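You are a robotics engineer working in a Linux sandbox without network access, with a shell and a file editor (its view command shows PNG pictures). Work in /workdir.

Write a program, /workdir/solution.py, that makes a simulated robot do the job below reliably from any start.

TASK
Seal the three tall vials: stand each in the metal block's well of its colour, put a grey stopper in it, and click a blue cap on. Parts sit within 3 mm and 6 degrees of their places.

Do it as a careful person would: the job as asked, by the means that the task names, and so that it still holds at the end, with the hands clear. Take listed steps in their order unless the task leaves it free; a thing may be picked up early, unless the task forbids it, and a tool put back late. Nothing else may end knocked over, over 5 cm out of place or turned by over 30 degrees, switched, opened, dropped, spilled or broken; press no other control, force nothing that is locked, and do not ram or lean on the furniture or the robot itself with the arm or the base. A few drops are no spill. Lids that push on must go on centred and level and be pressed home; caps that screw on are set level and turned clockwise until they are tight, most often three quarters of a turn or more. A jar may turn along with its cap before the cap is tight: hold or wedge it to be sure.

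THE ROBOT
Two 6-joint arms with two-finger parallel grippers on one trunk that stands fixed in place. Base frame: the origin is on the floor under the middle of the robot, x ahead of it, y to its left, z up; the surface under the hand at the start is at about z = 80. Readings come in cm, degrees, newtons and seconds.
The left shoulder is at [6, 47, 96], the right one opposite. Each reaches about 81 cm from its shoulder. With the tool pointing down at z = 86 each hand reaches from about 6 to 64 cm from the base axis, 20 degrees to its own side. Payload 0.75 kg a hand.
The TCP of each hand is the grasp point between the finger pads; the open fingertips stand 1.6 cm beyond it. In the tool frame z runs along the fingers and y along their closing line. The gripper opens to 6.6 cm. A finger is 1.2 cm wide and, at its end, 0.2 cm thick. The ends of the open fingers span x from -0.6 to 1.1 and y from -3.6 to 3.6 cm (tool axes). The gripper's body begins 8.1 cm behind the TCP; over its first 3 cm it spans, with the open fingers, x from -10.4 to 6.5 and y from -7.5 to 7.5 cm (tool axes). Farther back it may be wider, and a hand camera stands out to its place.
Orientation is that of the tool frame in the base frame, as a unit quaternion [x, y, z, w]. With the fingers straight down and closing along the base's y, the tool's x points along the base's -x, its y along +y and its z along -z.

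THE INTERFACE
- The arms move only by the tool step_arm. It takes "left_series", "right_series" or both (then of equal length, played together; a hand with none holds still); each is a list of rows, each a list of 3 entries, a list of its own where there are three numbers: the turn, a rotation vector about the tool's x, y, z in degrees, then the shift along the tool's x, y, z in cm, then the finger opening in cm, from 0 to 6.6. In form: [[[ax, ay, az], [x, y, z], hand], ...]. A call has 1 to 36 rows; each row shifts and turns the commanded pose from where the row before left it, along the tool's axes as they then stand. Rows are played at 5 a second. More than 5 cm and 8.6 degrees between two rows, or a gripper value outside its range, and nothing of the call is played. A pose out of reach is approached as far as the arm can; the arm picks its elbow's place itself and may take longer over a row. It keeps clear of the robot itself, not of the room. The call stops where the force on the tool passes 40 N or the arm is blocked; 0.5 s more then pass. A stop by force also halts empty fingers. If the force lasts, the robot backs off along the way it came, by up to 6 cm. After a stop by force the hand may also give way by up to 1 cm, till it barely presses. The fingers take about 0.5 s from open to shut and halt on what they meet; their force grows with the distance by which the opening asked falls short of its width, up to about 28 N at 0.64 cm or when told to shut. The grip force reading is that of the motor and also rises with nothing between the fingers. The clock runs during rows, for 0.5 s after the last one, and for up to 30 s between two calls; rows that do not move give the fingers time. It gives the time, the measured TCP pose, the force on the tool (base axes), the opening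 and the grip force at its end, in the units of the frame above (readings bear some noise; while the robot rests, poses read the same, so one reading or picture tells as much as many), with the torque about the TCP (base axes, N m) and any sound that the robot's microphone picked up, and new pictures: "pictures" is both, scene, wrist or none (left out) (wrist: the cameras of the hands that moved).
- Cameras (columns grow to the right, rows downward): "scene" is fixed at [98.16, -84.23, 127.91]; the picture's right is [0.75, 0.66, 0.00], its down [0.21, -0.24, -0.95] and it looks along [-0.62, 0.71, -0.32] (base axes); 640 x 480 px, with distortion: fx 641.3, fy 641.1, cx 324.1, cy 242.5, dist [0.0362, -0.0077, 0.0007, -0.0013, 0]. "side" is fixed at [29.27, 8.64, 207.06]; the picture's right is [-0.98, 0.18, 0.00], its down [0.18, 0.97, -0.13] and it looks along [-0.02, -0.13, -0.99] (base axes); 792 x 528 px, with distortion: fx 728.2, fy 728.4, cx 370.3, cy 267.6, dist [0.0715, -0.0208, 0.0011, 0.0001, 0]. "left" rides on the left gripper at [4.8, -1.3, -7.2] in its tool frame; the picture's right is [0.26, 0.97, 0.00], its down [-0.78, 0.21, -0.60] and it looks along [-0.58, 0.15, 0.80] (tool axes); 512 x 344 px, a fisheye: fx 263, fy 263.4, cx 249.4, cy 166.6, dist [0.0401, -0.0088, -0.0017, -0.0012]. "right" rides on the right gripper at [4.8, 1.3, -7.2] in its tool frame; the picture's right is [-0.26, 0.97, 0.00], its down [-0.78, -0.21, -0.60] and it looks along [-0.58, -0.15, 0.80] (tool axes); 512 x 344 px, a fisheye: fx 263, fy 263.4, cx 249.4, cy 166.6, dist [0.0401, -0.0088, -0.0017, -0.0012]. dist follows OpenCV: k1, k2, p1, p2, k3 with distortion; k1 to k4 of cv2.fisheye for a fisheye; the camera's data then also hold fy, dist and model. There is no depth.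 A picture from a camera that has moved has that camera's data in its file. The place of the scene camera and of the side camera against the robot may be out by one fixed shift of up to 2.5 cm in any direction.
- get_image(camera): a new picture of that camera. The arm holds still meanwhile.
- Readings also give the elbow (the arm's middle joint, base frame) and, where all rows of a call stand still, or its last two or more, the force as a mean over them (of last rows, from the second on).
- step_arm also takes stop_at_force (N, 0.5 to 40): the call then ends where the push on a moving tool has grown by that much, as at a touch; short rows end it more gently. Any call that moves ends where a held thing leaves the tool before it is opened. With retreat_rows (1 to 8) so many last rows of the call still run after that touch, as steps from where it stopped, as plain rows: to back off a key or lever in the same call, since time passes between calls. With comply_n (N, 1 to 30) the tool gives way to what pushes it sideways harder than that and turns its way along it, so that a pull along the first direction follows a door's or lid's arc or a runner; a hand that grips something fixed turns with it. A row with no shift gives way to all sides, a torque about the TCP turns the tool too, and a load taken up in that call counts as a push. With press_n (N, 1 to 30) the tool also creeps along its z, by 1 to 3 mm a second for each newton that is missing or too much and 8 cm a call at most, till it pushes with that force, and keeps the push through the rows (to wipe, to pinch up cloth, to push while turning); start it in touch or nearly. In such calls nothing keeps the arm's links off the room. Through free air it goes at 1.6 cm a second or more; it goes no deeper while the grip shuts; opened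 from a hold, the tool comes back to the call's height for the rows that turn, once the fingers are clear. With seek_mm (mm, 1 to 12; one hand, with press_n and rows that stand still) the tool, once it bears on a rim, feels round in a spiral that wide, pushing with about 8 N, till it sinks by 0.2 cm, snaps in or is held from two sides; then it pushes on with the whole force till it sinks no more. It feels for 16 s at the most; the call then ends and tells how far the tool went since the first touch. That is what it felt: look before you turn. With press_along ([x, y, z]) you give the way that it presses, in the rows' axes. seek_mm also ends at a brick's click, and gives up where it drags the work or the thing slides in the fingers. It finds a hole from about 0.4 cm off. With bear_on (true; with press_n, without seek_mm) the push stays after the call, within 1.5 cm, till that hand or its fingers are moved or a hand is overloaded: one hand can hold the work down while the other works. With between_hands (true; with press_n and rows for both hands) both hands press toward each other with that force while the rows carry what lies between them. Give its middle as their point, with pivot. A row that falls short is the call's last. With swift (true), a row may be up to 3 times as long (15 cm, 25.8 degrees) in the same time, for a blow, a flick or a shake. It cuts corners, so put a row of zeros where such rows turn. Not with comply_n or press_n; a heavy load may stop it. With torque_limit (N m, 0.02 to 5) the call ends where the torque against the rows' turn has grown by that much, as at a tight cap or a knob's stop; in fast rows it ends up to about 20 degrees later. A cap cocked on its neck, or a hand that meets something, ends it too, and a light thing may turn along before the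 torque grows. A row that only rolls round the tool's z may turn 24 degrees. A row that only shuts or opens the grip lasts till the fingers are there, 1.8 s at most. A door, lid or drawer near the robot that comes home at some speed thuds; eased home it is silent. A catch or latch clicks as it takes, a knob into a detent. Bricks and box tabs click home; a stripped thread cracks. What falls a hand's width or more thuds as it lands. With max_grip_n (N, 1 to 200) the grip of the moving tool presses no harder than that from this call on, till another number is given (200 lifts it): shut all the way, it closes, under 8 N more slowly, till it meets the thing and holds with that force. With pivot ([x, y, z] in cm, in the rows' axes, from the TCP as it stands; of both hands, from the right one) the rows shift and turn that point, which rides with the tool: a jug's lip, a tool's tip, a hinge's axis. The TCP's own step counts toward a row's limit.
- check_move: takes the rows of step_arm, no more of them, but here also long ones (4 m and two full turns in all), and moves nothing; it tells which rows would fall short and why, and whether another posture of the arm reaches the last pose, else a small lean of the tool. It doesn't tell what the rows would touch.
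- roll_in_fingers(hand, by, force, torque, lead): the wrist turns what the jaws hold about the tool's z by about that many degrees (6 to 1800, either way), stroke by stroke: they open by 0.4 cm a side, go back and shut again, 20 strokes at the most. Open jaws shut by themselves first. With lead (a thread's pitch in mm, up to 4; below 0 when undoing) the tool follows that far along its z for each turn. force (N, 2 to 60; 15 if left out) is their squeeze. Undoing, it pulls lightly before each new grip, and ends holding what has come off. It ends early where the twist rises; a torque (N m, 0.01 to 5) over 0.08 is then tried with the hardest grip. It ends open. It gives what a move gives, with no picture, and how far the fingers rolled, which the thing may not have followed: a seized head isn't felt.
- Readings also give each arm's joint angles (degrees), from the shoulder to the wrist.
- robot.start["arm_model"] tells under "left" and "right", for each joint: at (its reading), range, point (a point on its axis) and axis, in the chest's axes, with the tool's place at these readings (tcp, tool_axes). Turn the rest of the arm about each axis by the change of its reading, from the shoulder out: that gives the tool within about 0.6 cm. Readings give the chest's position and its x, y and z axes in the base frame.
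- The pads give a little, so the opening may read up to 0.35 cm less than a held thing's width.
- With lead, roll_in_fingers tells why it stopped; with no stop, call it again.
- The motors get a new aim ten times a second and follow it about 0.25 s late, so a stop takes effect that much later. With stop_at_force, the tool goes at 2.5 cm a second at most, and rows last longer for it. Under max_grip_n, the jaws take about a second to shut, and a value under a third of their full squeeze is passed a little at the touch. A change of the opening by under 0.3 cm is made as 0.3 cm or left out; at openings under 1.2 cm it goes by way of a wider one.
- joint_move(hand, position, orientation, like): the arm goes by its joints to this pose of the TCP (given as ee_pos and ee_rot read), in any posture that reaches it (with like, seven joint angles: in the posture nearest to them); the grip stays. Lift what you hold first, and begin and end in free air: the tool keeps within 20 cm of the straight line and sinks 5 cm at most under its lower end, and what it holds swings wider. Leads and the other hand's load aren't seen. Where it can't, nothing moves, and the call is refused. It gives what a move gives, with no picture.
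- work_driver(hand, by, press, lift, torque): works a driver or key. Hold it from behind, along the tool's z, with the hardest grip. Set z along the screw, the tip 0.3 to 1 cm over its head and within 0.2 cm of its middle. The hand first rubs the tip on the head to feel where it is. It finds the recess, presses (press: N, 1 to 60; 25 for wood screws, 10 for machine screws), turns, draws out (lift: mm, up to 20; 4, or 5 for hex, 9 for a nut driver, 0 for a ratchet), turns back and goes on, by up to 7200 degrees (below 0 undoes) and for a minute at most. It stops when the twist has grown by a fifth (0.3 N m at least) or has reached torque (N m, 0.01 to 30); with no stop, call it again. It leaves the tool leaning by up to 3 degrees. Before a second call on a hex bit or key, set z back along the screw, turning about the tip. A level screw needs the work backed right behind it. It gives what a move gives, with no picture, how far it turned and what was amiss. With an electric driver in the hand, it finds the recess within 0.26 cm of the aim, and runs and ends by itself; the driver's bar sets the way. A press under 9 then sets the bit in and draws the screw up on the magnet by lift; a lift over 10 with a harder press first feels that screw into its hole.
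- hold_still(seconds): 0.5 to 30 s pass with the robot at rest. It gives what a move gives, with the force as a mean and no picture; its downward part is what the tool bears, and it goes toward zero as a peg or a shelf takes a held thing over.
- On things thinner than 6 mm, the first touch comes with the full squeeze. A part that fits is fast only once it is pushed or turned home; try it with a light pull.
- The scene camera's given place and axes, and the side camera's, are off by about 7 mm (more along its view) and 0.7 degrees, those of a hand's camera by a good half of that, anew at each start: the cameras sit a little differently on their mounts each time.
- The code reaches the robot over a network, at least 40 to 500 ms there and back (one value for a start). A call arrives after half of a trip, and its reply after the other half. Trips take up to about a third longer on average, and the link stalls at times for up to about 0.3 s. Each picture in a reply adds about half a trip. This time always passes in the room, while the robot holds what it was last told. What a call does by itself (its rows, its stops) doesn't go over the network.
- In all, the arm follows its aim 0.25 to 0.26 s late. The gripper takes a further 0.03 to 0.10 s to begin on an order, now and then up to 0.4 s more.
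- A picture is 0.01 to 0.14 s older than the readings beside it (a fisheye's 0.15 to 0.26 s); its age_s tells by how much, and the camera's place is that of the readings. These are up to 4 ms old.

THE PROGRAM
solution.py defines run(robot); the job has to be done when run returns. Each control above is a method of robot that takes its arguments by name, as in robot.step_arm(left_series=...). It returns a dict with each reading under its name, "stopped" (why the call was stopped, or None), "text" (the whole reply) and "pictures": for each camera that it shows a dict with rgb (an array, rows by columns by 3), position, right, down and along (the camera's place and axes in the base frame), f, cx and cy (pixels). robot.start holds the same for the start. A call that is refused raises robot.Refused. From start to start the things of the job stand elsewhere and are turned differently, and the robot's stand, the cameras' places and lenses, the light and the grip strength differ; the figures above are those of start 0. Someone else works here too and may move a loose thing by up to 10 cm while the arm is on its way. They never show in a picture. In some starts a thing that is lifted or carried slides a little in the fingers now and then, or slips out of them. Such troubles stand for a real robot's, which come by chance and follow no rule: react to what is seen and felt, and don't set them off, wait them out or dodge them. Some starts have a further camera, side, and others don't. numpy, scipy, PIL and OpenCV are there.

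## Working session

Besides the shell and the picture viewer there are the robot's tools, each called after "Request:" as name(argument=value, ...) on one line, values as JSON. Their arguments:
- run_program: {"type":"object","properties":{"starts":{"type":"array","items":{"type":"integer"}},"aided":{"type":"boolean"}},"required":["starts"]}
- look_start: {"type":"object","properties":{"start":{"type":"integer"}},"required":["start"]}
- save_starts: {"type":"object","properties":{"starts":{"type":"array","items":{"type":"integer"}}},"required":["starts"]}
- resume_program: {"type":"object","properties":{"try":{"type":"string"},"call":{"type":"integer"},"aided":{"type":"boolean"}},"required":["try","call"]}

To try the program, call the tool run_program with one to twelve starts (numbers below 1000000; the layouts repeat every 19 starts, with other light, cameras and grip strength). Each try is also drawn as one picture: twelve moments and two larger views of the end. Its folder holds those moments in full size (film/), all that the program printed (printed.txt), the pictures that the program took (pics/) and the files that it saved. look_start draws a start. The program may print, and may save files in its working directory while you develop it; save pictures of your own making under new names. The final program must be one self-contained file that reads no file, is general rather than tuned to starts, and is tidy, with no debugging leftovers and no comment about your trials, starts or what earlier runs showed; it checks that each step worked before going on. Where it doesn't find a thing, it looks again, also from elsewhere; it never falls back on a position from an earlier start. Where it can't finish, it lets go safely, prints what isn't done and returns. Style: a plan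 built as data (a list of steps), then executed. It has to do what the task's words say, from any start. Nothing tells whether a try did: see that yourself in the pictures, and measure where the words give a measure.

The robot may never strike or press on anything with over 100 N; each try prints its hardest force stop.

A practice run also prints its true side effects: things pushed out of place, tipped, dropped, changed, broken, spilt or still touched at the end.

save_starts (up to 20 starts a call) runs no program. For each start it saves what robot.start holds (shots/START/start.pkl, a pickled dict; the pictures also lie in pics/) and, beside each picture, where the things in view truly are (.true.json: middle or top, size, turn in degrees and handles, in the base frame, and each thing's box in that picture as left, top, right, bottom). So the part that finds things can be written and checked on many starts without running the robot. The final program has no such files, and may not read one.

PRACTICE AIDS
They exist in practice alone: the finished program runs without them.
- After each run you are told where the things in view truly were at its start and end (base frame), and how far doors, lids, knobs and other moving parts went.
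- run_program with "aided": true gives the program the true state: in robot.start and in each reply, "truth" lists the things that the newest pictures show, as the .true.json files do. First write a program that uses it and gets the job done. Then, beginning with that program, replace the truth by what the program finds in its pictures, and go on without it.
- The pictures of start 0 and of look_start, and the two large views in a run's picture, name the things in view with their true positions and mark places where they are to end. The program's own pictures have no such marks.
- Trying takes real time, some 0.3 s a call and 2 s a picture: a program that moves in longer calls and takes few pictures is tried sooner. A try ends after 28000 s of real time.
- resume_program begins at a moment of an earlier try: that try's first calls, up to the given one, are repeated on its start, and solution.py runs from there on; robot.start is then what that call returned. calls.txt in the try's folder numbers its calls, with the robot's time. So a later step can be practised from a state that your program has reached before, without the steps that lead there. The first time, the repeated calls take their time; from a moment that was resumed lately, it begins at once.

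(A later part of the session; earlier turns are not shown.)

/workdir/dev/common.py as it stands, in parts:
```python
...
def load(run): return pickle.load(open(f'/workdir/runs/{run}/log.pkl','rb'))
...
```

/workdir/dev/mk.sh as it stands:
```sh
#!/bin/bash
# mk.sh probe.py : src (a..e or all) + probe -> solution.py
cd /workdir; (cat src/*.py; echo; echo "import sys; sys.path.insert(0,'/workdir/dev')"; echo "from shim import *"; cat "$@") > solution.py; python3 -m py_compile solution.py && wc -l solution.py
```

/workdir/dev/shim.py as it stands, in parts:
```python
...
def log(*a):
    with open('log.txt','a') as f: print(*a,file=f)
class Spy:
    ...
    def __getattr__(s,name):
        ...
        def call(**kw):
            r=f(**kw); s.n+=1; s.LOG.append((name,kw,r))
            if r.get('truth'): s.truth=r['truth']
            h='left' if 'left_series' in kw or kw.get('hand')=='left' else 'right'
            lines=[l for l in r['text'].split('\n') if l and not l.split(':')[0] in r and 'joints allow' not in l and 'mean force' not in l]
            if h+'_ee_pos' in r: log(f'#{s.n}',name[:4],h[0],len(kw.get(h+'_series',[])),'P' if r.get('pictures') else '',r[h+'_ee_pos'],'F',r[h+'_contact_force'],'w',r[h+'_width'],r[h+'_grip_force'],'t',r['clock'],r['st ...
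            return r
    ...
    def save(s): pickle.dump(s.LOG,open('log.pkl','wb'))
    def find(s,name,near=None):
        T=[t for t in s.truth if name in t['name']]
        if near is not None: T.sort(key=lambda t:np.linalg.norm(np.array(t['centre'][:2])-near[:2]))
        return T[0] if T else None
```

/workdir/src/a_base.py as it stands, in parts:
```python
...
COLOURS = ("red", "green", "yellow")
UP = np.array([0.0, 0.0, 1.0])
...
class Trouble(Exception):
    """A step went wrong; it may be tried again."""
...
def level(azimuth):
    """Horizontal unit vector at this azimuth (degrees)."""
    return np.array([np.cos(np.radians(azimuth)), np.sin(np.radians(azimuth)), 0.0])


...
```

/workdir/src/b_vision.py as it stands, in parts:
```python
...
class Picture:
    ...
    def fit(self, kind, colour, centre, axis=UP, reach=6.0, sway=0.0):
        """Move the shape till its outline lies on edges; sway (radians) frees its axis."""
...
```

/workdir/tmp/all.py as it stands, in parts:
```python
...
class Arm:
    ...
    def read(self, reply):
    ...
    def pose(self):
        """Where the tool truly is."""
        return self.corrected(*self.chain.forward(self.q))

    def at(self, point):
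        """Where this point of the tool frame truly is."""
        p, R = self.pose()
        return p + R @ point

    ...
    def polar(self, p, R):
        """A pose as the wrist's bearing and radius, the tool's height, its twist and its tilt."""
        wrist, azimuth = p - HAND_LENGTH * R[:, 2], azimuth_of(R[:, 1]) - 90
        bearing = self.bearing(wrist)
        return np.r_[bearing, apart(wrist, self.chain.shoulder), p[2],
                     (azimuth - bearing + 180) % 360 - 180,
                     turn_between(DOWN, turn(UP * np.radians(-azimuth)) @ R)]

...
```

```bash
            self.search(lambda: self.loose(kind, colour), (lost or [self.wells[colour]])[-1])
            mark, stance, spot = self.choose(kind, colour)
            self.take(mark, stance)
            if spot is not None:
                self.set_down(spot)
        self.insert(colour)

    def recover(self):
        for arm in self.arms:
            self.rise(arm)

    def finish(self):
        for arm in self.arms:
            arm.park()


def run(robot):
    job = Job(robot)
    job.calibrate()
    order = sorted(COLOURS, key=lambda colour: -min(apart(job.wells[colour], arm.chain.shoulder)
                                                    for arm in job.arms))
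    plan = [(job.bring, kind, colour) for kind in PARTS for colour in order] + [(job.finish,)]
    for step, *arguments in plan:
        for _ in range(5):
            try:
                step(*arguments)
                break
            except Trouble as trouble:
                print(trouble)
                job.recover()
        else:
            print("not done:", *arguments)
            return
E
python3 - <<'E'
p='/workdir/src/a_base.py'; s=open(p).read()
s=s.replace("from scipy.spatial.transform","from scipy.optimize import linear_sum_assignment\nfrom scipy.spatial.transform"); open(p,'w').write(s)
p='/workdir/src/b_vision.py'; s=open(p).read()
s=s.replace('TINTS = {','TINT_OF = {"stopper": "grey", "cap": "blue"}\nTINTS = {',1); open(p,'w').write(s)
E
cat > dev/plan_test.py <<'E'
from common import *
from layouts import layout
import time
def fake(s):
    class Rb: start=pickle.load(open(f'/workdir/shots/{s}/start.pkl','rb'))
    job=Job(Rb)
    for t in layout(s):
        if 'yaw' not in t: continue
        c=np.array(t['centre']);u=level(t['yaw']);n=t['name'];L=[]
        if n=='sealing block': L+=[('ring',k,c+u*s) for s,k in zip((-5.6,0,5.6),COLOURS)]
        if n=='snap cap': L.append(('cap','blue',c))
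        if n=='rubber stopper': L.append(('stopper','grey',c))
        if 'headspace' in n: L.append(('vial',dict(wood='red',cork='green',resin='yellow')[n.split()[0]],c))
        if 'holder' in n: L+=[('large hole' if 'vial' in n else 'small hole','dark',c+u*s) for s in(-5.6,0,5.6)]
        for k,col,x in L: job.survey.marks.append(Mark(k,col,np.r_[x[:2],BENCH+SHAPES[k].height],{1:1,2:2,3:3},4))
    job.wells=job.survey.wells(); return job
if __name__=='__main__':
  for s in map(int,sys.argv[1:]):
    job=fake(s); t=time.time(); out=[]
    order=sorted(COLOURS,key=lambda c:-min(apart(job.wells[c],a.chain.shoulder) for a in job.arms))
    for kind in PARTS:
        for c in order:
            while 1:
                try: m,st,spot=job.choose(kind,c)
                except Trouble as e: out.append('FAIL '+kind+c); break
                m.gone=True
                if spot is None:
                    w=job.stance_at_well(st.arm,st.lean,kind,c); out.append(f'{kind[0]}{c[0]}:{st.arm.hand[0]}{st.lean}({st.cost:.1f}+{w.cost:.1f})'); job.filled[c].append(kind); break
                out.append(f'{kind[0]}{c[0]}:{st.arm.hand[0]}{st.lean}->{spot[:2]}'); job.survey.marks.append(Mark(kind,m.colour,spot,belief=4))
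    print(s,*out,'%.0fs'%(time.time()-t))
E
cd dev && (python3 plan_test.py 0 1 2 3 4 5 6 7 8 9 & python3 plan_test.py 10 11 12 13 14 15 16 17 18; wait)
```

```text
10 vy:l0(0.2+1.2) vg:l0(0.0+1.2) vr:l0(0.0+1.2) sy:l10(0.2+0.1) sg:l0(0.0+0.0) sr:r35(1.6+2.5) cy:l18(0.5+0.4) cg:l25(4.9+0.9) cr:r35(1.7+2.9) 7s
11 vr:l10(0.1+1.3) vg:l10(0.3+1.3) vy:l0(0.0+1.2) sr:l10(0.1+0.1) sg:l0(0.0+0.0) sy:l30(1.8+1.1) cr:l10(0.1+0.1) cg:l0(1.4+0.0) cy:l30(2.8+1.2) 8s
12 vg:l18(0.4+2.3) vr:r18(0.4+1.6) vy:l18(0.4+1.6) sg:l25(0.8+1.3) sr:r18(0.4+0.5) sy:l18(0.4+0.5) cg:l25(0.8+1.4) cr:r18(0.4+0.5) cy:l18(0.4+0.5) 7s
13 vg:l18(0.4+1.7) vr:l10(0.1+1.3) vy:r10(0.3+1.3) sg:r18(0.5+0.5) sr:l10(0.1+0.1) sy:r10(1.8+0.1) cg:r18(0.4+0.5) cr:l10(0.1+0.1) cy:r10(0.1+0.1) 8s
14 vg:r25(0.8+2.0) vr:l18(0.4+1.9) vy:l40(2.0+6.7) sg:r25(0.8+1.0) sr:l18(0.4+0.9) sy:r10(0.1+0.6) cg:r25(0.8+1.1) cr:l18(0.4+1.0) cy:r10(0.1+0.7) 7s
15 vy:l18(0.4+2.0) vg:l10(0.1+1.8) vr:l10(0.1+1.3) sy:l25(0.8+1.1) sg:l18(1.0+0.5) sr:l10(0.1+0.2) cy:r40(2.1+2.5) cg:l18(1.0+0.6) cr:l10(0.1+0.2) 7s
16 vy:r40(2.0+3.8) vg:l35(1.6+2.9) vr:l25(0.8+2.3) sy:r40(2.1+2.7) sg:l35(2.0+3.0) sr:l25(0.9+1.3) cy:r40(2.8+2.7) cg:l35(1.8+3.2) cr:l25(0.8+1.4) 4s
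17 vr:l18(0.4+2.0) vg:l10(0.1+1.4) vy:l0(0.0+1.3) sr:l18(0.4+1.2) sg:r25(1.1+1.4) sy:r18(0.4+0.5) cr:l25(1.2+1.0) cg:l10(0.6+0.5) cy:r18(0.4+0.6) 7s
18 vr:l18(0.4+2.2) vg:l10(0.1+1.4) vy:l0(0.0+1.2) sr:l25(0.8+0.9) sg:l10(0.2+0.4) sy:r10(0.1+0.8) cr:l25(1.4+0.9) cg:l10(0.1+0.4) cy:r18(0.4+0.5) 8s
0 vr:r18(0.4+1.6) vg:r25(1.5+1.9) vy:r10(0.5+1.3) sr:l18(0.4+0.4) sg:r10(0.1+0.2) sy:r0(0.0+0.2) cr:l18(0.4+0.4) cg:r10(0.1+0.3) cy:r0(0.0+0.2) 9s
1 vy:l18(0.4+1.8) vg:l18(0.4+1.6) vr:l10(0.1+1.8) sy:l18(0.5+1.5) sg:r10(0.1+0.1) sr:l10(0.1+0.8) cy:r18(0.5+0.6) cg:r10(0.1+0.1) cr:r0(0.0+0.0) 8s
2 vy:l0(0.0+1.2) vg:l0(0.0+1.3) vr:l0(0.0+1.3) sy:l10(1.0+0.2) sg:l10(0.1+0.2) sr:l25(1.2+0.9) cy:l0(0.0+0.1) cg:l0(0.0+0.1) cr:l10(0.4+0.2) 7s
3 vr:r30(1.1+2.8) vg:r18(0.4+2.1) vy:l10->[36.  0.] vy:r10(0.1+1.4) sr:r30(1.1+2.1) sg:r18(0.8+1.2) sy:r10(0.1+0.3) cr:r30(1.1+2.2) cg:r18(0.4+1.2) cy:r10(0.1+0.4) 7s
4 vy:r45(4.6+3.7) vg:l18->[34. -6.] vg:r18(0.4+1.6) vr:r18(0.5+1.6) sy:r25(1.2+1.6) sg:r18(0.4+0.5) sr:r10(0.1+0.1) cy:r30(2.2+1.5) cg:r18(0.6+0.5) cr:r10(0.1+0.1) 9s
5 vr:l18(0.4+1.8) vg:r18(0.4+1.6) vy:l40(2.0+6.9) sr:l18(0.5+0.8) sg:r18(0.4+0.4) sy:r10(1.7+0.1) cr:l18(0.5+0.9) cg:r18(0.4+0.4) cy:r10(0.1+0.1) 8s
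6 vy:l0(0.0+1.2) vg:l0(0.0+1.2) vr:l0(0.0+1.2) sy:l0(0.0+0.0) sg:l0(0.1+0.0) sr:l10(0.2+0.1) cy:l0(0.0+0.0) cg:l0(2.9+0.0) cr:l25(1.1+0.8) 8s
7 vy:l18(0.4+1.6) vg:l0(0.3+1.9) vr:l0(0.0+1.2) sy:l18(0.6+0.5) sg:l10(0.8+0.1) sr:l0(0.0+0.0) cy:r18(0.5+0.4) cg:r25(0.8+1.3) cr:l0(0.0+0.0) 9s
8 vr:l10(0.1+1.3) vg:l0(0.0+1.2) vy:l0(0.0+1.2) sr:r30(1.7+1.4) sg:l10(0.2+0.1) sy:l10(0.2+0.1) cr:l10(0.5+0.1) cg:l0(0.0+0.0) cy:l0(0.0+0.0) 8s
9 vy:l10(0.1+1.3) vg:l0(0.0+1.2) vr:l0(0.0+1.2) sy:r10(0.1+0.2) sg:r18(0.4+1.0) sr:l10(0.6+0.1) cy:r10(0.1+0.2) cg:r30(2.4+1.3) cr:l10(0.7+0.1) 9s
```

```bash
cd /workdir && python3 - <<'E'
p='dev/shim.py'; s=open(p).read()
s=s.replace("r['stopped'] or '',lines or '')","r['stopped'] or '',r.get('heard') or '',lines or '')")
s=s.replace("T=[t for t in s.truth if name in t['name']]","T=[t for t in s.truth or [] if name in t['name']]")
open(p,'w').write(s)
E
cat > dev/trace.py <<'E'
import traceback
_run=run; RB=[None]
NAME={'stopper':'rubber','cap':'snap','ring':'block'}
def tname(kind,colour): return NAME.get(kind) or dict(red='wood',green='cork',yellow='resin')[colour]
def true_of(kind,colour,near):
    t=RB[0].find(tname(kind,colour),near)
    if not t: return None
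    c=np.array(t['centre'])
    if kind=='ring': c=c+level(t['yaw'])*5.6*(COLOURS.index(colour)-1)+UP*1.4
    else: c=c+UP*{'vial':.95,'stopper':.47,'cap':0}[kind]
    return c,t.get('tilt')
def wrap(cls,name,before=None,after=None):
    f=getattr(cls,name)
    def g(self,*a,**k):
        if before: before(self,*a,**k)
        r=f(self,*a,**k)
        if after: after(self,r,*a,**k)
        return r
    setattr(cls,name,g)
def sdesc(s): return s and f'{s.arm.hand} lean {s.lean} twist {s.arm.polar(s.hover,s.R)[3]:.0f} cost {s.cost:.1f}'
wrap(Job,'bring',before=lambda j,*a:log('=== bring',*a))
wrap(Job,'take',before=lambda j,m,s:log('== take',m.kind,m.colour,m.at,sdesc(s)))
wrap(Job,'go_to',before=lambda j,s,*a:log('= go_to',sdesc(s)))
wrap(Job,'insert',before=lambda j,c:log('== insert',c))
wrap(Job,'set_down',before=lambda j,s:log('== set_down',s))
wrap(Job,'let_go',before=lambda j:log('= let_go at',j.load.arm.at(j.load.point)))
def _fix(f,r,pic,fit,offset=0):
    t=true_of(fit.kind,fit.colour,fit.centre)
    log('  fix',fit.kind,f.at,'fit-fix',fit.centre+offset-f.at,'%.2f %.2f %.2f'%(fit.support,fit.agreement,fit.scatter),'fix-true',t and (f.at-offset-t[0],t[1]))
wrap(Fix,'add',after=_fix)
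def _wl(j,r,pic):
    l=j.load; x=l.arm.at(l.point); t=true_of(l.kind,l.colour,x)
    log('  load',l.kind,l.point,'seen',l.seen,'at',x,'axis',l.arm.pose()[1]@l.axis,'w',l.arm.width,'at-true',t and (x-t[0],t[1]))
wrap(Job,'watch_load',after=_wl)
wrap(Arm,'settle',after=lambda a,r,t,p,*x:log('  settled',a.at(p)-t))
wrap(Arm,'lower',after=lambda a,r,t,p:log('  lowered',a.at(p)-t,a.push))
wrap(Arm,'press',before=lambda a,p,*x:log('  press from',a.at(p)),after=lambda a,r,p,*x:log('  pressed',a.at(p),a.heard))
wrap(Arm,'command',after=lambda a,r,q:log('  cmd',a.at(np.array([.36,0,1.1])),a.push))
def _cal(j,r):
    for m in sorted(j.survey.marks,key=lambda m:m.kind):
        if m.belief>0: log('  mark',m.kind,m.colour,m.at[:2],len(m.rays),m.belief)
    log('  misfit',j.survey.misfit,'wells',j.wells)
    for a in j.arms: log('  err',np.degrees(j.survey.error[a.hand][:13]),j.survey.error[a.hand][13:],a.camera[0])
wrap(Job,'calibrate',after=_cal)
_ti=Trouble.__init__
def _t(self,*a): _ti(self,*a); log('!!! TROUBLE',*a)
Trouble.__init__=_t
def run(robot):
    robot=RB[0]=Spy(robot)
    try: _run(robot)
    except Exception: log(traceback.format_exc()); print(traceback.format_exc()[-600:])
    finally: robot.save()
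E
dev/mk.sh dev/trace.py
```

```text
1434 solution.py
```

Request:
run_program(starts=[0], aided=true)

```text
start 0: the program ran to its end; ended at 548 s after 380 calls; force stops 0; side effects: none; picture: runs/014_start0/film.png
truly, at the start (base frame, cm): sealing block middle [43.5, -4.6, 81.4], turned -79.0 degrees; wood headspace vial middle [26.7, -12.8, 83.7], turned 30.0 degrees; rubber stopper middle [43.3, -27.0, 80.7], turned 95.0 degrees; cork headspace vial middle [23.8, 13.7, 83.7], turned 160.0 degrees; rubber stopper middle [32.6, -0.9, 80.7], turned 77.0 degrees; resin headspace vial middle [26.2, 7.8, 83.7], turned 40.0 degrees; rubber stopper middle [42.4, 13.3, 80.7], turned 31.0 degrees; snap cap middle [32.6, 6.5, 80.7], turned 54.0 degrees; snap cap middle [23.3, -24.5, 80.7], turned -64.0 degrees; snap cap middle [24.9, -2.3, 80.7], turned 113.0 degrees; vial holder middle [31.5, 20.0, 80.8], turned -90.0 degrees; stopper holder middle [35.0, -18.0, 80.4], turned -90.0 degrees; bowl of water middle [55.0, 25.0, 82.5], turned -90.0 degrees; top drawer middle [49.8, -3.0, 64.1], slid to 0.0 (shut 0.0, open 44.5); bench cloth middle [55.8, -25.2, 80.1], its own corners [[45.5, -15.2, 80.1], [45.6, -34.9, 80.1], [65.4, -34.9, 80.1], [65.3, -15.1, 80.1]], 100% lying open
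truly, at the end (base frame, cm): sealing block middle [43.5, -4.6, 81.4], turned -79.0 degrees; wood headspace vial middle [42.5, 0.8, 84.6], turned 23.0 degrees; rubber stopper middle [44.5, -10.0, 88.2], turned 140.0 degrees; cork headspace vial middle [43.5, -4.6, 84.6], turned 116.0 degrees; rubber stopper middle [43.5, -4.6, 88.2], turned 96.0 degrees; resin headspace vial middle [44.5, -10.0, 84.6], turned 35.0 degrees; rubber stopper middle [42.5, 0.8, 88.2], turned 21.0 degrees; snap cap middle [42.5, 0.8, 88.5], turned 57.0 degrees; snap cap middle [44.5, -10.0, 88.5], turned -43.0 degrees; snap cap middle [43.5, -4.6, 88.5], turned 114.0 degrees; vial holder middle [31.5, 20.0, 80.8], turned -90.0 degrees; stopper holder middle [35.0, -18.0, 80.4], turned -90.0 degrees
truly, parts that move: top drawer slides from 0 (shut) to 445 (open) mm: 0 at the start, 0 to 0 on the way, 0 at the end; balance power key slides from 0 (shut) to 2 (open) mm: -0 at the start, -0 to -0 on the way, -0 at the end; tare key slides from 0 (shut) to 2 (open) mm: -0 at the start, -0 to -0 on the way, -0 at the end; second drawer slides from 0 (shut) to 445 (open) mm: 0 at the start, 0 to 0 on the way, 0 at the end
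```

```bash
cd /workdir; grep -v '^#' runs/014_start0/log.txt | cut -c1-200 | head -150; grep -c snap runs/014_start0/log.txt; grep TROUBLE runs/014_start0/log.txt
```

```text
  mark cap blue [25.03 -2.49] 10 4
  mark cap blue [32.72  6.4 ] 11 4
  mark cap blue [ 23.6  -24.73] 3 2.5
  mark large hole dark [31.55 19.83] 9 4
  mark large hole dark [31.53 25.34] 9 4
  mark large hole dark [31.58 14.35] 10 4
  mark large hole dark [85.6  24.32] 2 2.0
  mark large hole dark [75.37 28.43] 1 1.0
  mark large hole dark [62.56 37.46] 1 0.5
  mark large hole dark [80.02  4.39] 1 1.0
  mark large hole dark [ 85.03 -23.42] 1 1.0
  mark large hole dark [85.71  4.63] 1 1.0
  mark ring red [42.61  0.71] 17 4
  mark ring green [43.65 -4.71] 15 4
  mark ring yellow [ 44.7 -10.1] 15 4
  mark ring red [70.66 10.29] 2 1.5
  mark ring red [70.88  8.62] 2 1.5
  mark small hole dark [ 35.19 -12.64] 11 4
  mark small hole dark [ 35.21 -18.15] 10 4
  mark small hole dark [ 35.23 -23.65] 6 4
  mark stopper grey [32.71 -1.01] 11 3.5
  mark stopper grey [42.43 13.14] 16 4
  mark stopper grey [ 43.5  -27.06] 9 4
  mark stopper grey [85.94 28.5 ] 1 1.0
  mark stopper grey [87.68  4.98] 1 1.0
  mark stopper grey [75.36 26.39] 1 1.0
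  mark stopper grey [84.36 20.92] 1 1.0
  mark stopper grey [87.28  5.58] 1 1.0
  mark vial yellow [26.34  7.64] 8 4
  mark vial red [ 26.88 -13.  ] 8 4
  mark vial green [23.85 13.5 ] 4 3.0
  misfit 0.6243903515983231 wells {'red': array([42.6 ,  0.69, 82.8 ]), 'green': array([43.65, -4.71, 82.8 ]), 'yellow': array([ 44.7, -10.1,  82.8])}
  err [-0.51 -0.09 -0.33  1.29 -0.21  1.18 -0.    0.16 -0.11 -0.14 -0.24 -0.12 -0.16] [ 0.06  0.01  0.    0.03 -0.13  0.04] [ 4.97 -1.25 -7.18]
  err [ 1.54  0.49  0.26 -4.27 -1.51 -1.61  0.01 -0.05  0.05  0.15  0.1   0.04 -0.06] [ 0.06  0.08  0.04 -0.03  0.13  0.16] [ 4.8   1.84 -7.45]
=== bring vial red
== take vial red [ 26.88 -13.    84.7 ] right lean 18 twist 0 cost 0.4
= go_to right lean 18 twist 0 cost 0.4
  fix vial [ 26.89 -12.94  84.72] fit-fix [-0.18 -0.19  0.52] 0.82 0.82 0.30 fix-true (array([ 0.19, -0.14,  0.07]), 0)
  fix vial [ 26.89 -12.94  84.74] fit-fix [-0.11 -0.1   0.27] 0.79 0.79 0.39 fix-true (array([ 0.19, -0.14,  0.09]), 0)
  fix vial [ 26.87 -12.95  84.77] fit-fix [-0.07 -0.06  0.1 ] 0.66 0.66 0.35 fix-true (array([ 0.17, -0.15,  0.12]), 0)
  lowered [ 0.07 -0.04 -0.08] 0.5
  settled [ 0.07 -0.04 -0.08]
  load vial [0.54 0.   1.07] seen [0.67 0.08 0.67] at [ 26.97 -12.98  84.76] axis [ 0.01 -0.01  1.  ] w 2.14 at-true (array([ 0.17, -0.18,  0.01]), 0)
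== insert red
= go_to right lean 18 twist 0 cost 1.6
  load vial [0.54 0.   1.06] seen [0.7  0.1  0.61] at [40.57 -1.62 96.27] axis [0.   0.01 1.  ] w 2.14 at-true (array([ 0.17, -0.12,  0.02]), 0)
  fix ring [42.6   0.69 82.83] fit-fix [-0.04 -0.03  0.12] 0.68 1.00 0.09 fix-true (array([ 0.17, -0.2 ,  0.03]), 0)
  load vial [0.54 0.   1.07] seen [0.7  0.1  0.63] at [42.45  1.04 89.47] axis [-0. -0.  1.] w 2.14 at-true (array([ 0.15, -0.06, -0.08]), 1)
  fix ring [42.56  0.69 82.87] fit-fix [-0.04 -0.01  0.07] 0.72 1.00 0.11 fix-true (array([ 0.12, -0.2 ,  0.07]), 0)
  load vial [0.54 0.   1.06] seen [0.7  0.1  0.61] at [42.43  0.66 87.94] axis [-0.  0.  1.] w 2.14 at-true (array([ 0.13, -0.04, -0.01]), 0)
  fix ring [42.55  0.69 82.89] fit-fix [-0.02 -0.01  0.03] 0.72 1.00 0.07 fix-true (array([ 0.12, -0.21,  0.09]), 0)
  settled [ 0.06 -0.   -0.01]
  lowered [0.16 0.29 0.38] 13.3
= let_go at [42.62  0.84 85.51]
=== bring vial green
== take vial green [23.85 13.5  84.7 ] right lean 25 twist 23 cost 1.5
= go_to right lean 25 twist 23 cost 1.5
  fix vial [23.9  13.55 84.71] fit-fix [-0.01 -0.11  0.16] 0.82 0.82 0.32 fix-true (array([ 0.1 , -0.15,  0.06]), 0)
  fix vial [23.86 13.52 84.71] fit-fix [-0.03 -0.09  0.11] 0.83 0.83 0.44 fix-true (array([ 0.06, -0.18,  0.06]), 0)
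  fix vial [23.88 13.51 84.74] fit-fix [ 0.01 -0.02  0.02] 0.63 0.63 0.32 fix-true (array([ 0.08, -0.19,  0.09]), 0)
  lowered [-0.09 -0.24 -0.2 ] -0.5
  settled [ 0.02 -0.04 -0.08]
  load vial [ 0.49 -0.    1.14] seen [0.71 0.09 0.58] at [23.88 13.52 84.75] axis [0. 0. 1.] w 2.14 at-true (array([ 0.08, -0.18,  0.  ]), 0)
== insert green
= go_to right lean 25 twist 0 cost 1.9
  load vial [ 0.5  -0.    1.14] seen [0.72 0.1  0.55] at [40.85 -7.49 95.38] axis [0. 0. 1.] w 2.14 at-true (array([ 0.25, -0.09, -0.07]), 0)
  fix ring [43.6  -4.74 82.82] fit-fix [-0.03 -0.02  0.07] 0.63 1.00 0.11 fix-true (array([ 0.1 , -0.14,  0.02]), 0)
  load vial [ 0.5  -0.    1.14] seen [0.72 0.1  0.55] at [43.46 -4.56 88.95] axis [-0.01 -0.02  1.  ] w 2.14 at-true (array([ 0.16, -0.06, -0.1 ]), 1)
  fix ring [43.59 -4.73 82.85] fit-fix [-0.02 -0.    0.04] 0.73 1.00 0.10 fix-true (array([ 0.09, -0.13,  0.05]), 0)
  load vial [ 0.5  -0.    1.15] seen [0.72 0.11 0.55] at [43.6  -4.65 88.07] axis [-0.01 -0.02  1.  ] w 2.14 at-true (array([ 0.2 , -0.05, -0.08]), 1)
  fix ring [43.58 -4.73 82.86] fit-fix [-0.02 -0.01  0.03] 0.74 1.00 0.11 fix-true (array([ 0.08, -0.13,  0.06]), 0)
  settled [0.04 0.01 0.  ]
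  lowered [0.21 0.31 0.35] 8.0
= let_go at [43.68 -4.6  85.46]
=== bring vial yellow
== take vial yellow [26.34  7.64 84.7 ] right lean 10 twist 0 cost 0.5
= go_to right lean 10 twist 0 cost 0.5
  fix vial [26.42  7.64 84.71] fit-fix [-0.06 -0.08  0.26] 0.78 0.78 0.25 fix-true (array([ 0.22, -0.16,  0.06]), 0)
  fix vial [26.37  7.68 84.72] fit-fix [-0.1  -0.08  0.27] 0.81 0.81 0.29 fix-true (array([ 0.17, -0.12,  0.07]), 0)
  fix vial [26.37  7.66 84.74] fit-fix [-0.05 -0.08  0.13] 0.74 0.74 0.40 fix-true (array([ 0.17, -0.14,  0.09]), 0)
  lowered [-0.02  0.08 -0.04] 3.0
  settled [-0.02  0.08 -0.04]
  load vial [ 0.41 -0.    1.02] seen [0.61 0.06 0.63] at [26.27  7.7  84.74] axis [-0.  0.  1.] w 2.14 at-true (array([ 0.07, -0.1 ,  0.09]), 0)
== insert yellow
= go_to right lean 10 twist 21 cost 1.3
  load vial [ 0.41 -0.    1.01] seen [0.64 0.07 0.57] at [ 44.02 -11.51  95.38] axis [0.02 0.01 1.  ] w 2.14 at-true (array([ 0.32, -0.01, -0.07]), 1)
  fix ring [ 44.69 -10.1   82.82] fit-fix [-0.02 -0.02  0.09] 0.68 1.00 0.09 fix-true (array([ 0.12, -0.  ,  0.02]), 0)
  load vial [ 0.41 -0.    1.01] seen [0.64 0.08 0.57] at [44.71 -9.85 88.97] axis [ 0.   -0.01  1.  ] w 2.14 at-true (array([ 0.21, -0.05, -0.08]), 0)
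  fix ring [ 44.65 -10.08  82.85] fit-fix [-0.03 -0.    0.05] 0.73 1.00 0.09 fix-true (array([0.08, 0.01, 0.05]), 0)
  load vial [0.41 0.   1.02] seen [0.62 0.07 0.6 ] at [44.55 -9.96 88.1 ] axis [ 0. -0.  1.] w 2.14 at-true (array([ 0.25, -0.06, -0.05]), 0)
  fix ring [ 44.64 -10.1   82.86] fit-fix [-0.01 -0.02  0.02] 0.72 1.00 0.13 fix-true (array([0.08, 0.  , 0.06]), 0)
  settled [ 0.04  0.03 -0.04]
  lowered [0.13 0.26 0.36] 11.8
= let_go at [44.74 -9.93 85.47]
=== bring stopper red
== take stopper grey [42.43 13.14 81.17] left lean 18 twist 0 cost 0.4
= go_to left lean 18 twist 0 cost 0.4
  fix stopper [42.41 13.17 81.19] fit-fix [-0.08  0.06  0.17] 1.00 1.00 0.11 fix-true (array([ 0.01, -0.13,  0.02]), 0)
  fix stopper [42.43 13.16 81.24] fit-fix [-0.   -0.    0.02] 1.00 1.00 0.16 fix-true (array([ 0.03, -0.14,  0.07]), 0)
  fix stopper [42.44 13.16 81.23] fit-fix [ 0.01  0.   -0.01] 1.00 1.00 0.17 fix-true (array([ 0.04, -0.14,  0.06]), 0)
  lowered [-0.13 -0.06 -0.02] 3.2
  settled [-0.07  0.1  -0.03]
  load stopper [0.41 0.   1.28] seen [0.23 0.01 1.26] at [42.45 13.13 81.25] axis [0.   0.01 1.  ] w 1.73 at-true (array([ 0.05, -0.07, -0.12]), 0)
== insert red
= go_to left lean 18 twist 0 cost 0.4
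  load stopper [0.4  0.   1.32] seen [0.21 0.02 1.3 ] at [41.83  1.85 92.73] axis [0. 0. 1.] w 1.73 at-true (array([ 0.03, -0.05, -0.14]), 0)
  fix ring [42.6   0.74 82.85] fit-fix [-0.03  0.03  0.09] 0.79 0.79 0.09 fix-true (array([ 0.17, -0.16,  0.05]), 0)
  fix vial [42.63  0.76 82.86] fit-fix [-0.07  0.12  0.25] 0.62 0.62 0.29 fix-true (array([ 0.13, -0.14,  0.06]), 0)
  load stopper [0.4  0.   1.32] seen [0.21 0.02 1.3 ] at [42.82  0.59 90.94] axis [-0.01  0.02  1.  ] w 1.73 at-true (array([ 0.02, -0.01, -0.13]), 1)
  fix ring [42.61  0.76 82.88] fit-fix [-0.04 -0.    0.05] 0.62 0.74 0.14 fix-true (array([ 0.18, -0.13,  0.08]), 0)
  fix vial [42.62  0.78 82.89] fit-fix [-0.08  0.13  0.28] 0.65 0.65 0.35 fix-true (array([ 0.12, -0.12,  0.09]), 0)
  load stopper [0.4  0.   1.32] seen [0.21 0.02 1.3 ] at [42.58  0.82 90.07] axis [-0.    0.01  1.  ] w 1.73 at-true (array([ 0.08,  0.02, -0.1 ]), 0)
  fix ring [42.6   0.77 82.9 ] fit-fix [-0.05 -0.03  0.02] 0.79 0.79 0.10 fix-true (array([ 0.17, -0.12,  0.1 ]), 0)
  fix vial [42.61  0.78 82.91] fit-fix [-0.1   0.11  0.26] 0.66 0.66 0.27 fix-true (array([ 0.11, -0.12,  0.11]), 0)
  settled [-0.03  0.03  0.1 ]
  lowered [-0.05  0.08 -0.11] 2.9
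= let_go at [42.55  0.87 88.97]
=== bring stopper green
== take stopper grey [32.71 -1.01 81.17] right lean 10 twist -11 cost 0.1
= go_to right lean 10 twist -11 cost 0.1
  fix stopper [32.67 -1.06 81.2 ] fit-fix [-0.09 -0.07  0.27] 1.00 1.00 0.10 fix-true (array([ 0.07, -0.16,  0.03]), 0)
  fix stopper [32.64 -1.03 81.25] fit-fix [-0.02  0.    0.04] 1.00 1.00 0.14 fix-true (array([ 0.04, -0.13,  0.08]), 0)
  fix stopper [32.65 -1.03 81.25] fit-fix [ 0.   -0.01  0.  ] 1.00 1.00 0.11 fix-true (array([ 0.05, -0.13,  0.08]), 0)
  lowered [-0.06 -0.02 -0.2 ] 3.2
  settled [ 0.04  0.01 -0.02]
  load stopper [ 0.43 -0.    1.17] seen [ 0.38 -0.01  1.18] at [32.61 -1.01 81.24] axis [ 0. -0.  1.] w 1.73 at-true (array([ 0.11, -0.21, -0.03]), 0)
== insert green
= go_to right lean 10 twist 21 cost 0.3
  load stopper [0.42 0.   1.19] seen [ 0.37 -0.01  1.2 ] at [43.14 -5.69 92.61] axis [0. 0. 1.] w 1.73 at-true (array([ 0.14, -0.19, -0.06]), 0)
  fix ring [43.61 -4.73 82.83] fit-fix [-0.01 -0.02  0.07] 0.75 0.75 0.14 fix-true (array([ 0.11, -0.13,  0.03]), 0)
  fix vial [43.63 -4.7  82.85] fit-fix [0.01 0.02 0.07] 0.72 0.72 0.23 fix-true (array([ 0.13, -0.2 ,  0.05]), 0)
  load stopper [0.43 0.   1.17] seen [0.38 0.   1.19] at [43.61 -4.43 91.16] axis [-0.01 -0.01  1.  ] w 1.73 at-true (array([ 0.11, -0.13, -0.01]), 1)
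  fix ring [43.63 -4.7  82.87] fit-fix [-0.01 -0.02  0.07] 0.78 0.78 0.16 fix-true (array([ 0.13, -0.1 ,  0.07]), 0)
  fix vial [43.64 -4.68 82.88] fit-fix [0.03 0.05 0.01] 0.76 0.76 0.20 fix-true (array([ 0.14, -0.18,  0.08]), 0)
  load stopper [0.42 0.   1.19] seen [ 0.37 -0.01  1.2 ] at [43.61 -4.42 90.17] axis [-0.01 -0.01  1.  ] w 1.73 at-true (array([ 0.11, -0.12, -0.1 ]), 1)
  fix ring [43.64 -4.69 82.89] fit-fix [-0.01 -0.03  0.01] 0.72 0.72 0.14 fix-true (array([ 0.14, -0.09,  0.09]), 0)
  fix vial [43.64 -4.69 82.9 ] fit-fix [0.02 0.03 0.03] 0.67 0.67 0.22 fix-true (array([ 0.14, -0.19,  0.1 ]), 0)
  settled [-0.   -0.1  -0.11]
  lowered [ 0.03 -0.08 -0.09] 2.7
= let_go at [43.67 -4.77 88.98]
=== bring stopper yellow
== take stopper grey [ 43.5  -27.06  81.17] right lean 0 twist 0 cost 0.0
= go_to right lean 0 twist 0 cost 0.0
  fix stopper [ 43.49 -27.08  81.23] fit-fix [-0.09 -0.01  0.39] 1.00 1.00 0.19 fix-true (array([ 0.19, -0.08,  0.06]), 0)
  fix stopper [ 43.46 -27.07  81.17] fit-fix [-0.    0.   -0.03] 0.95 0.95 0.18 fix-true (array([ 0.16, -0.07,  0.  ]), 0)
  fix stopper [ 43.47 -27.04  81.14] fit-fix [ 0.02  0.03 -0.05] 1.00 1.00 0.17 fix-true (array([ 0.17, -0.04, -0.03]), 0)
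  lowered [ 0.12  0.05 -0.1 ] 1.7
  settled [-0.    0.   -0.11]
  load stopper [ 0.27 -0.    1.01] seen [ 0.29 -0.01  1.07] at [ 43.44 -26.98  81.15] axis [ 0.01 -0.02  1.  ] w 1.73 at-true (array([ 0.24,  0.02, -0.12]), 0)
== insert yellow
6
```

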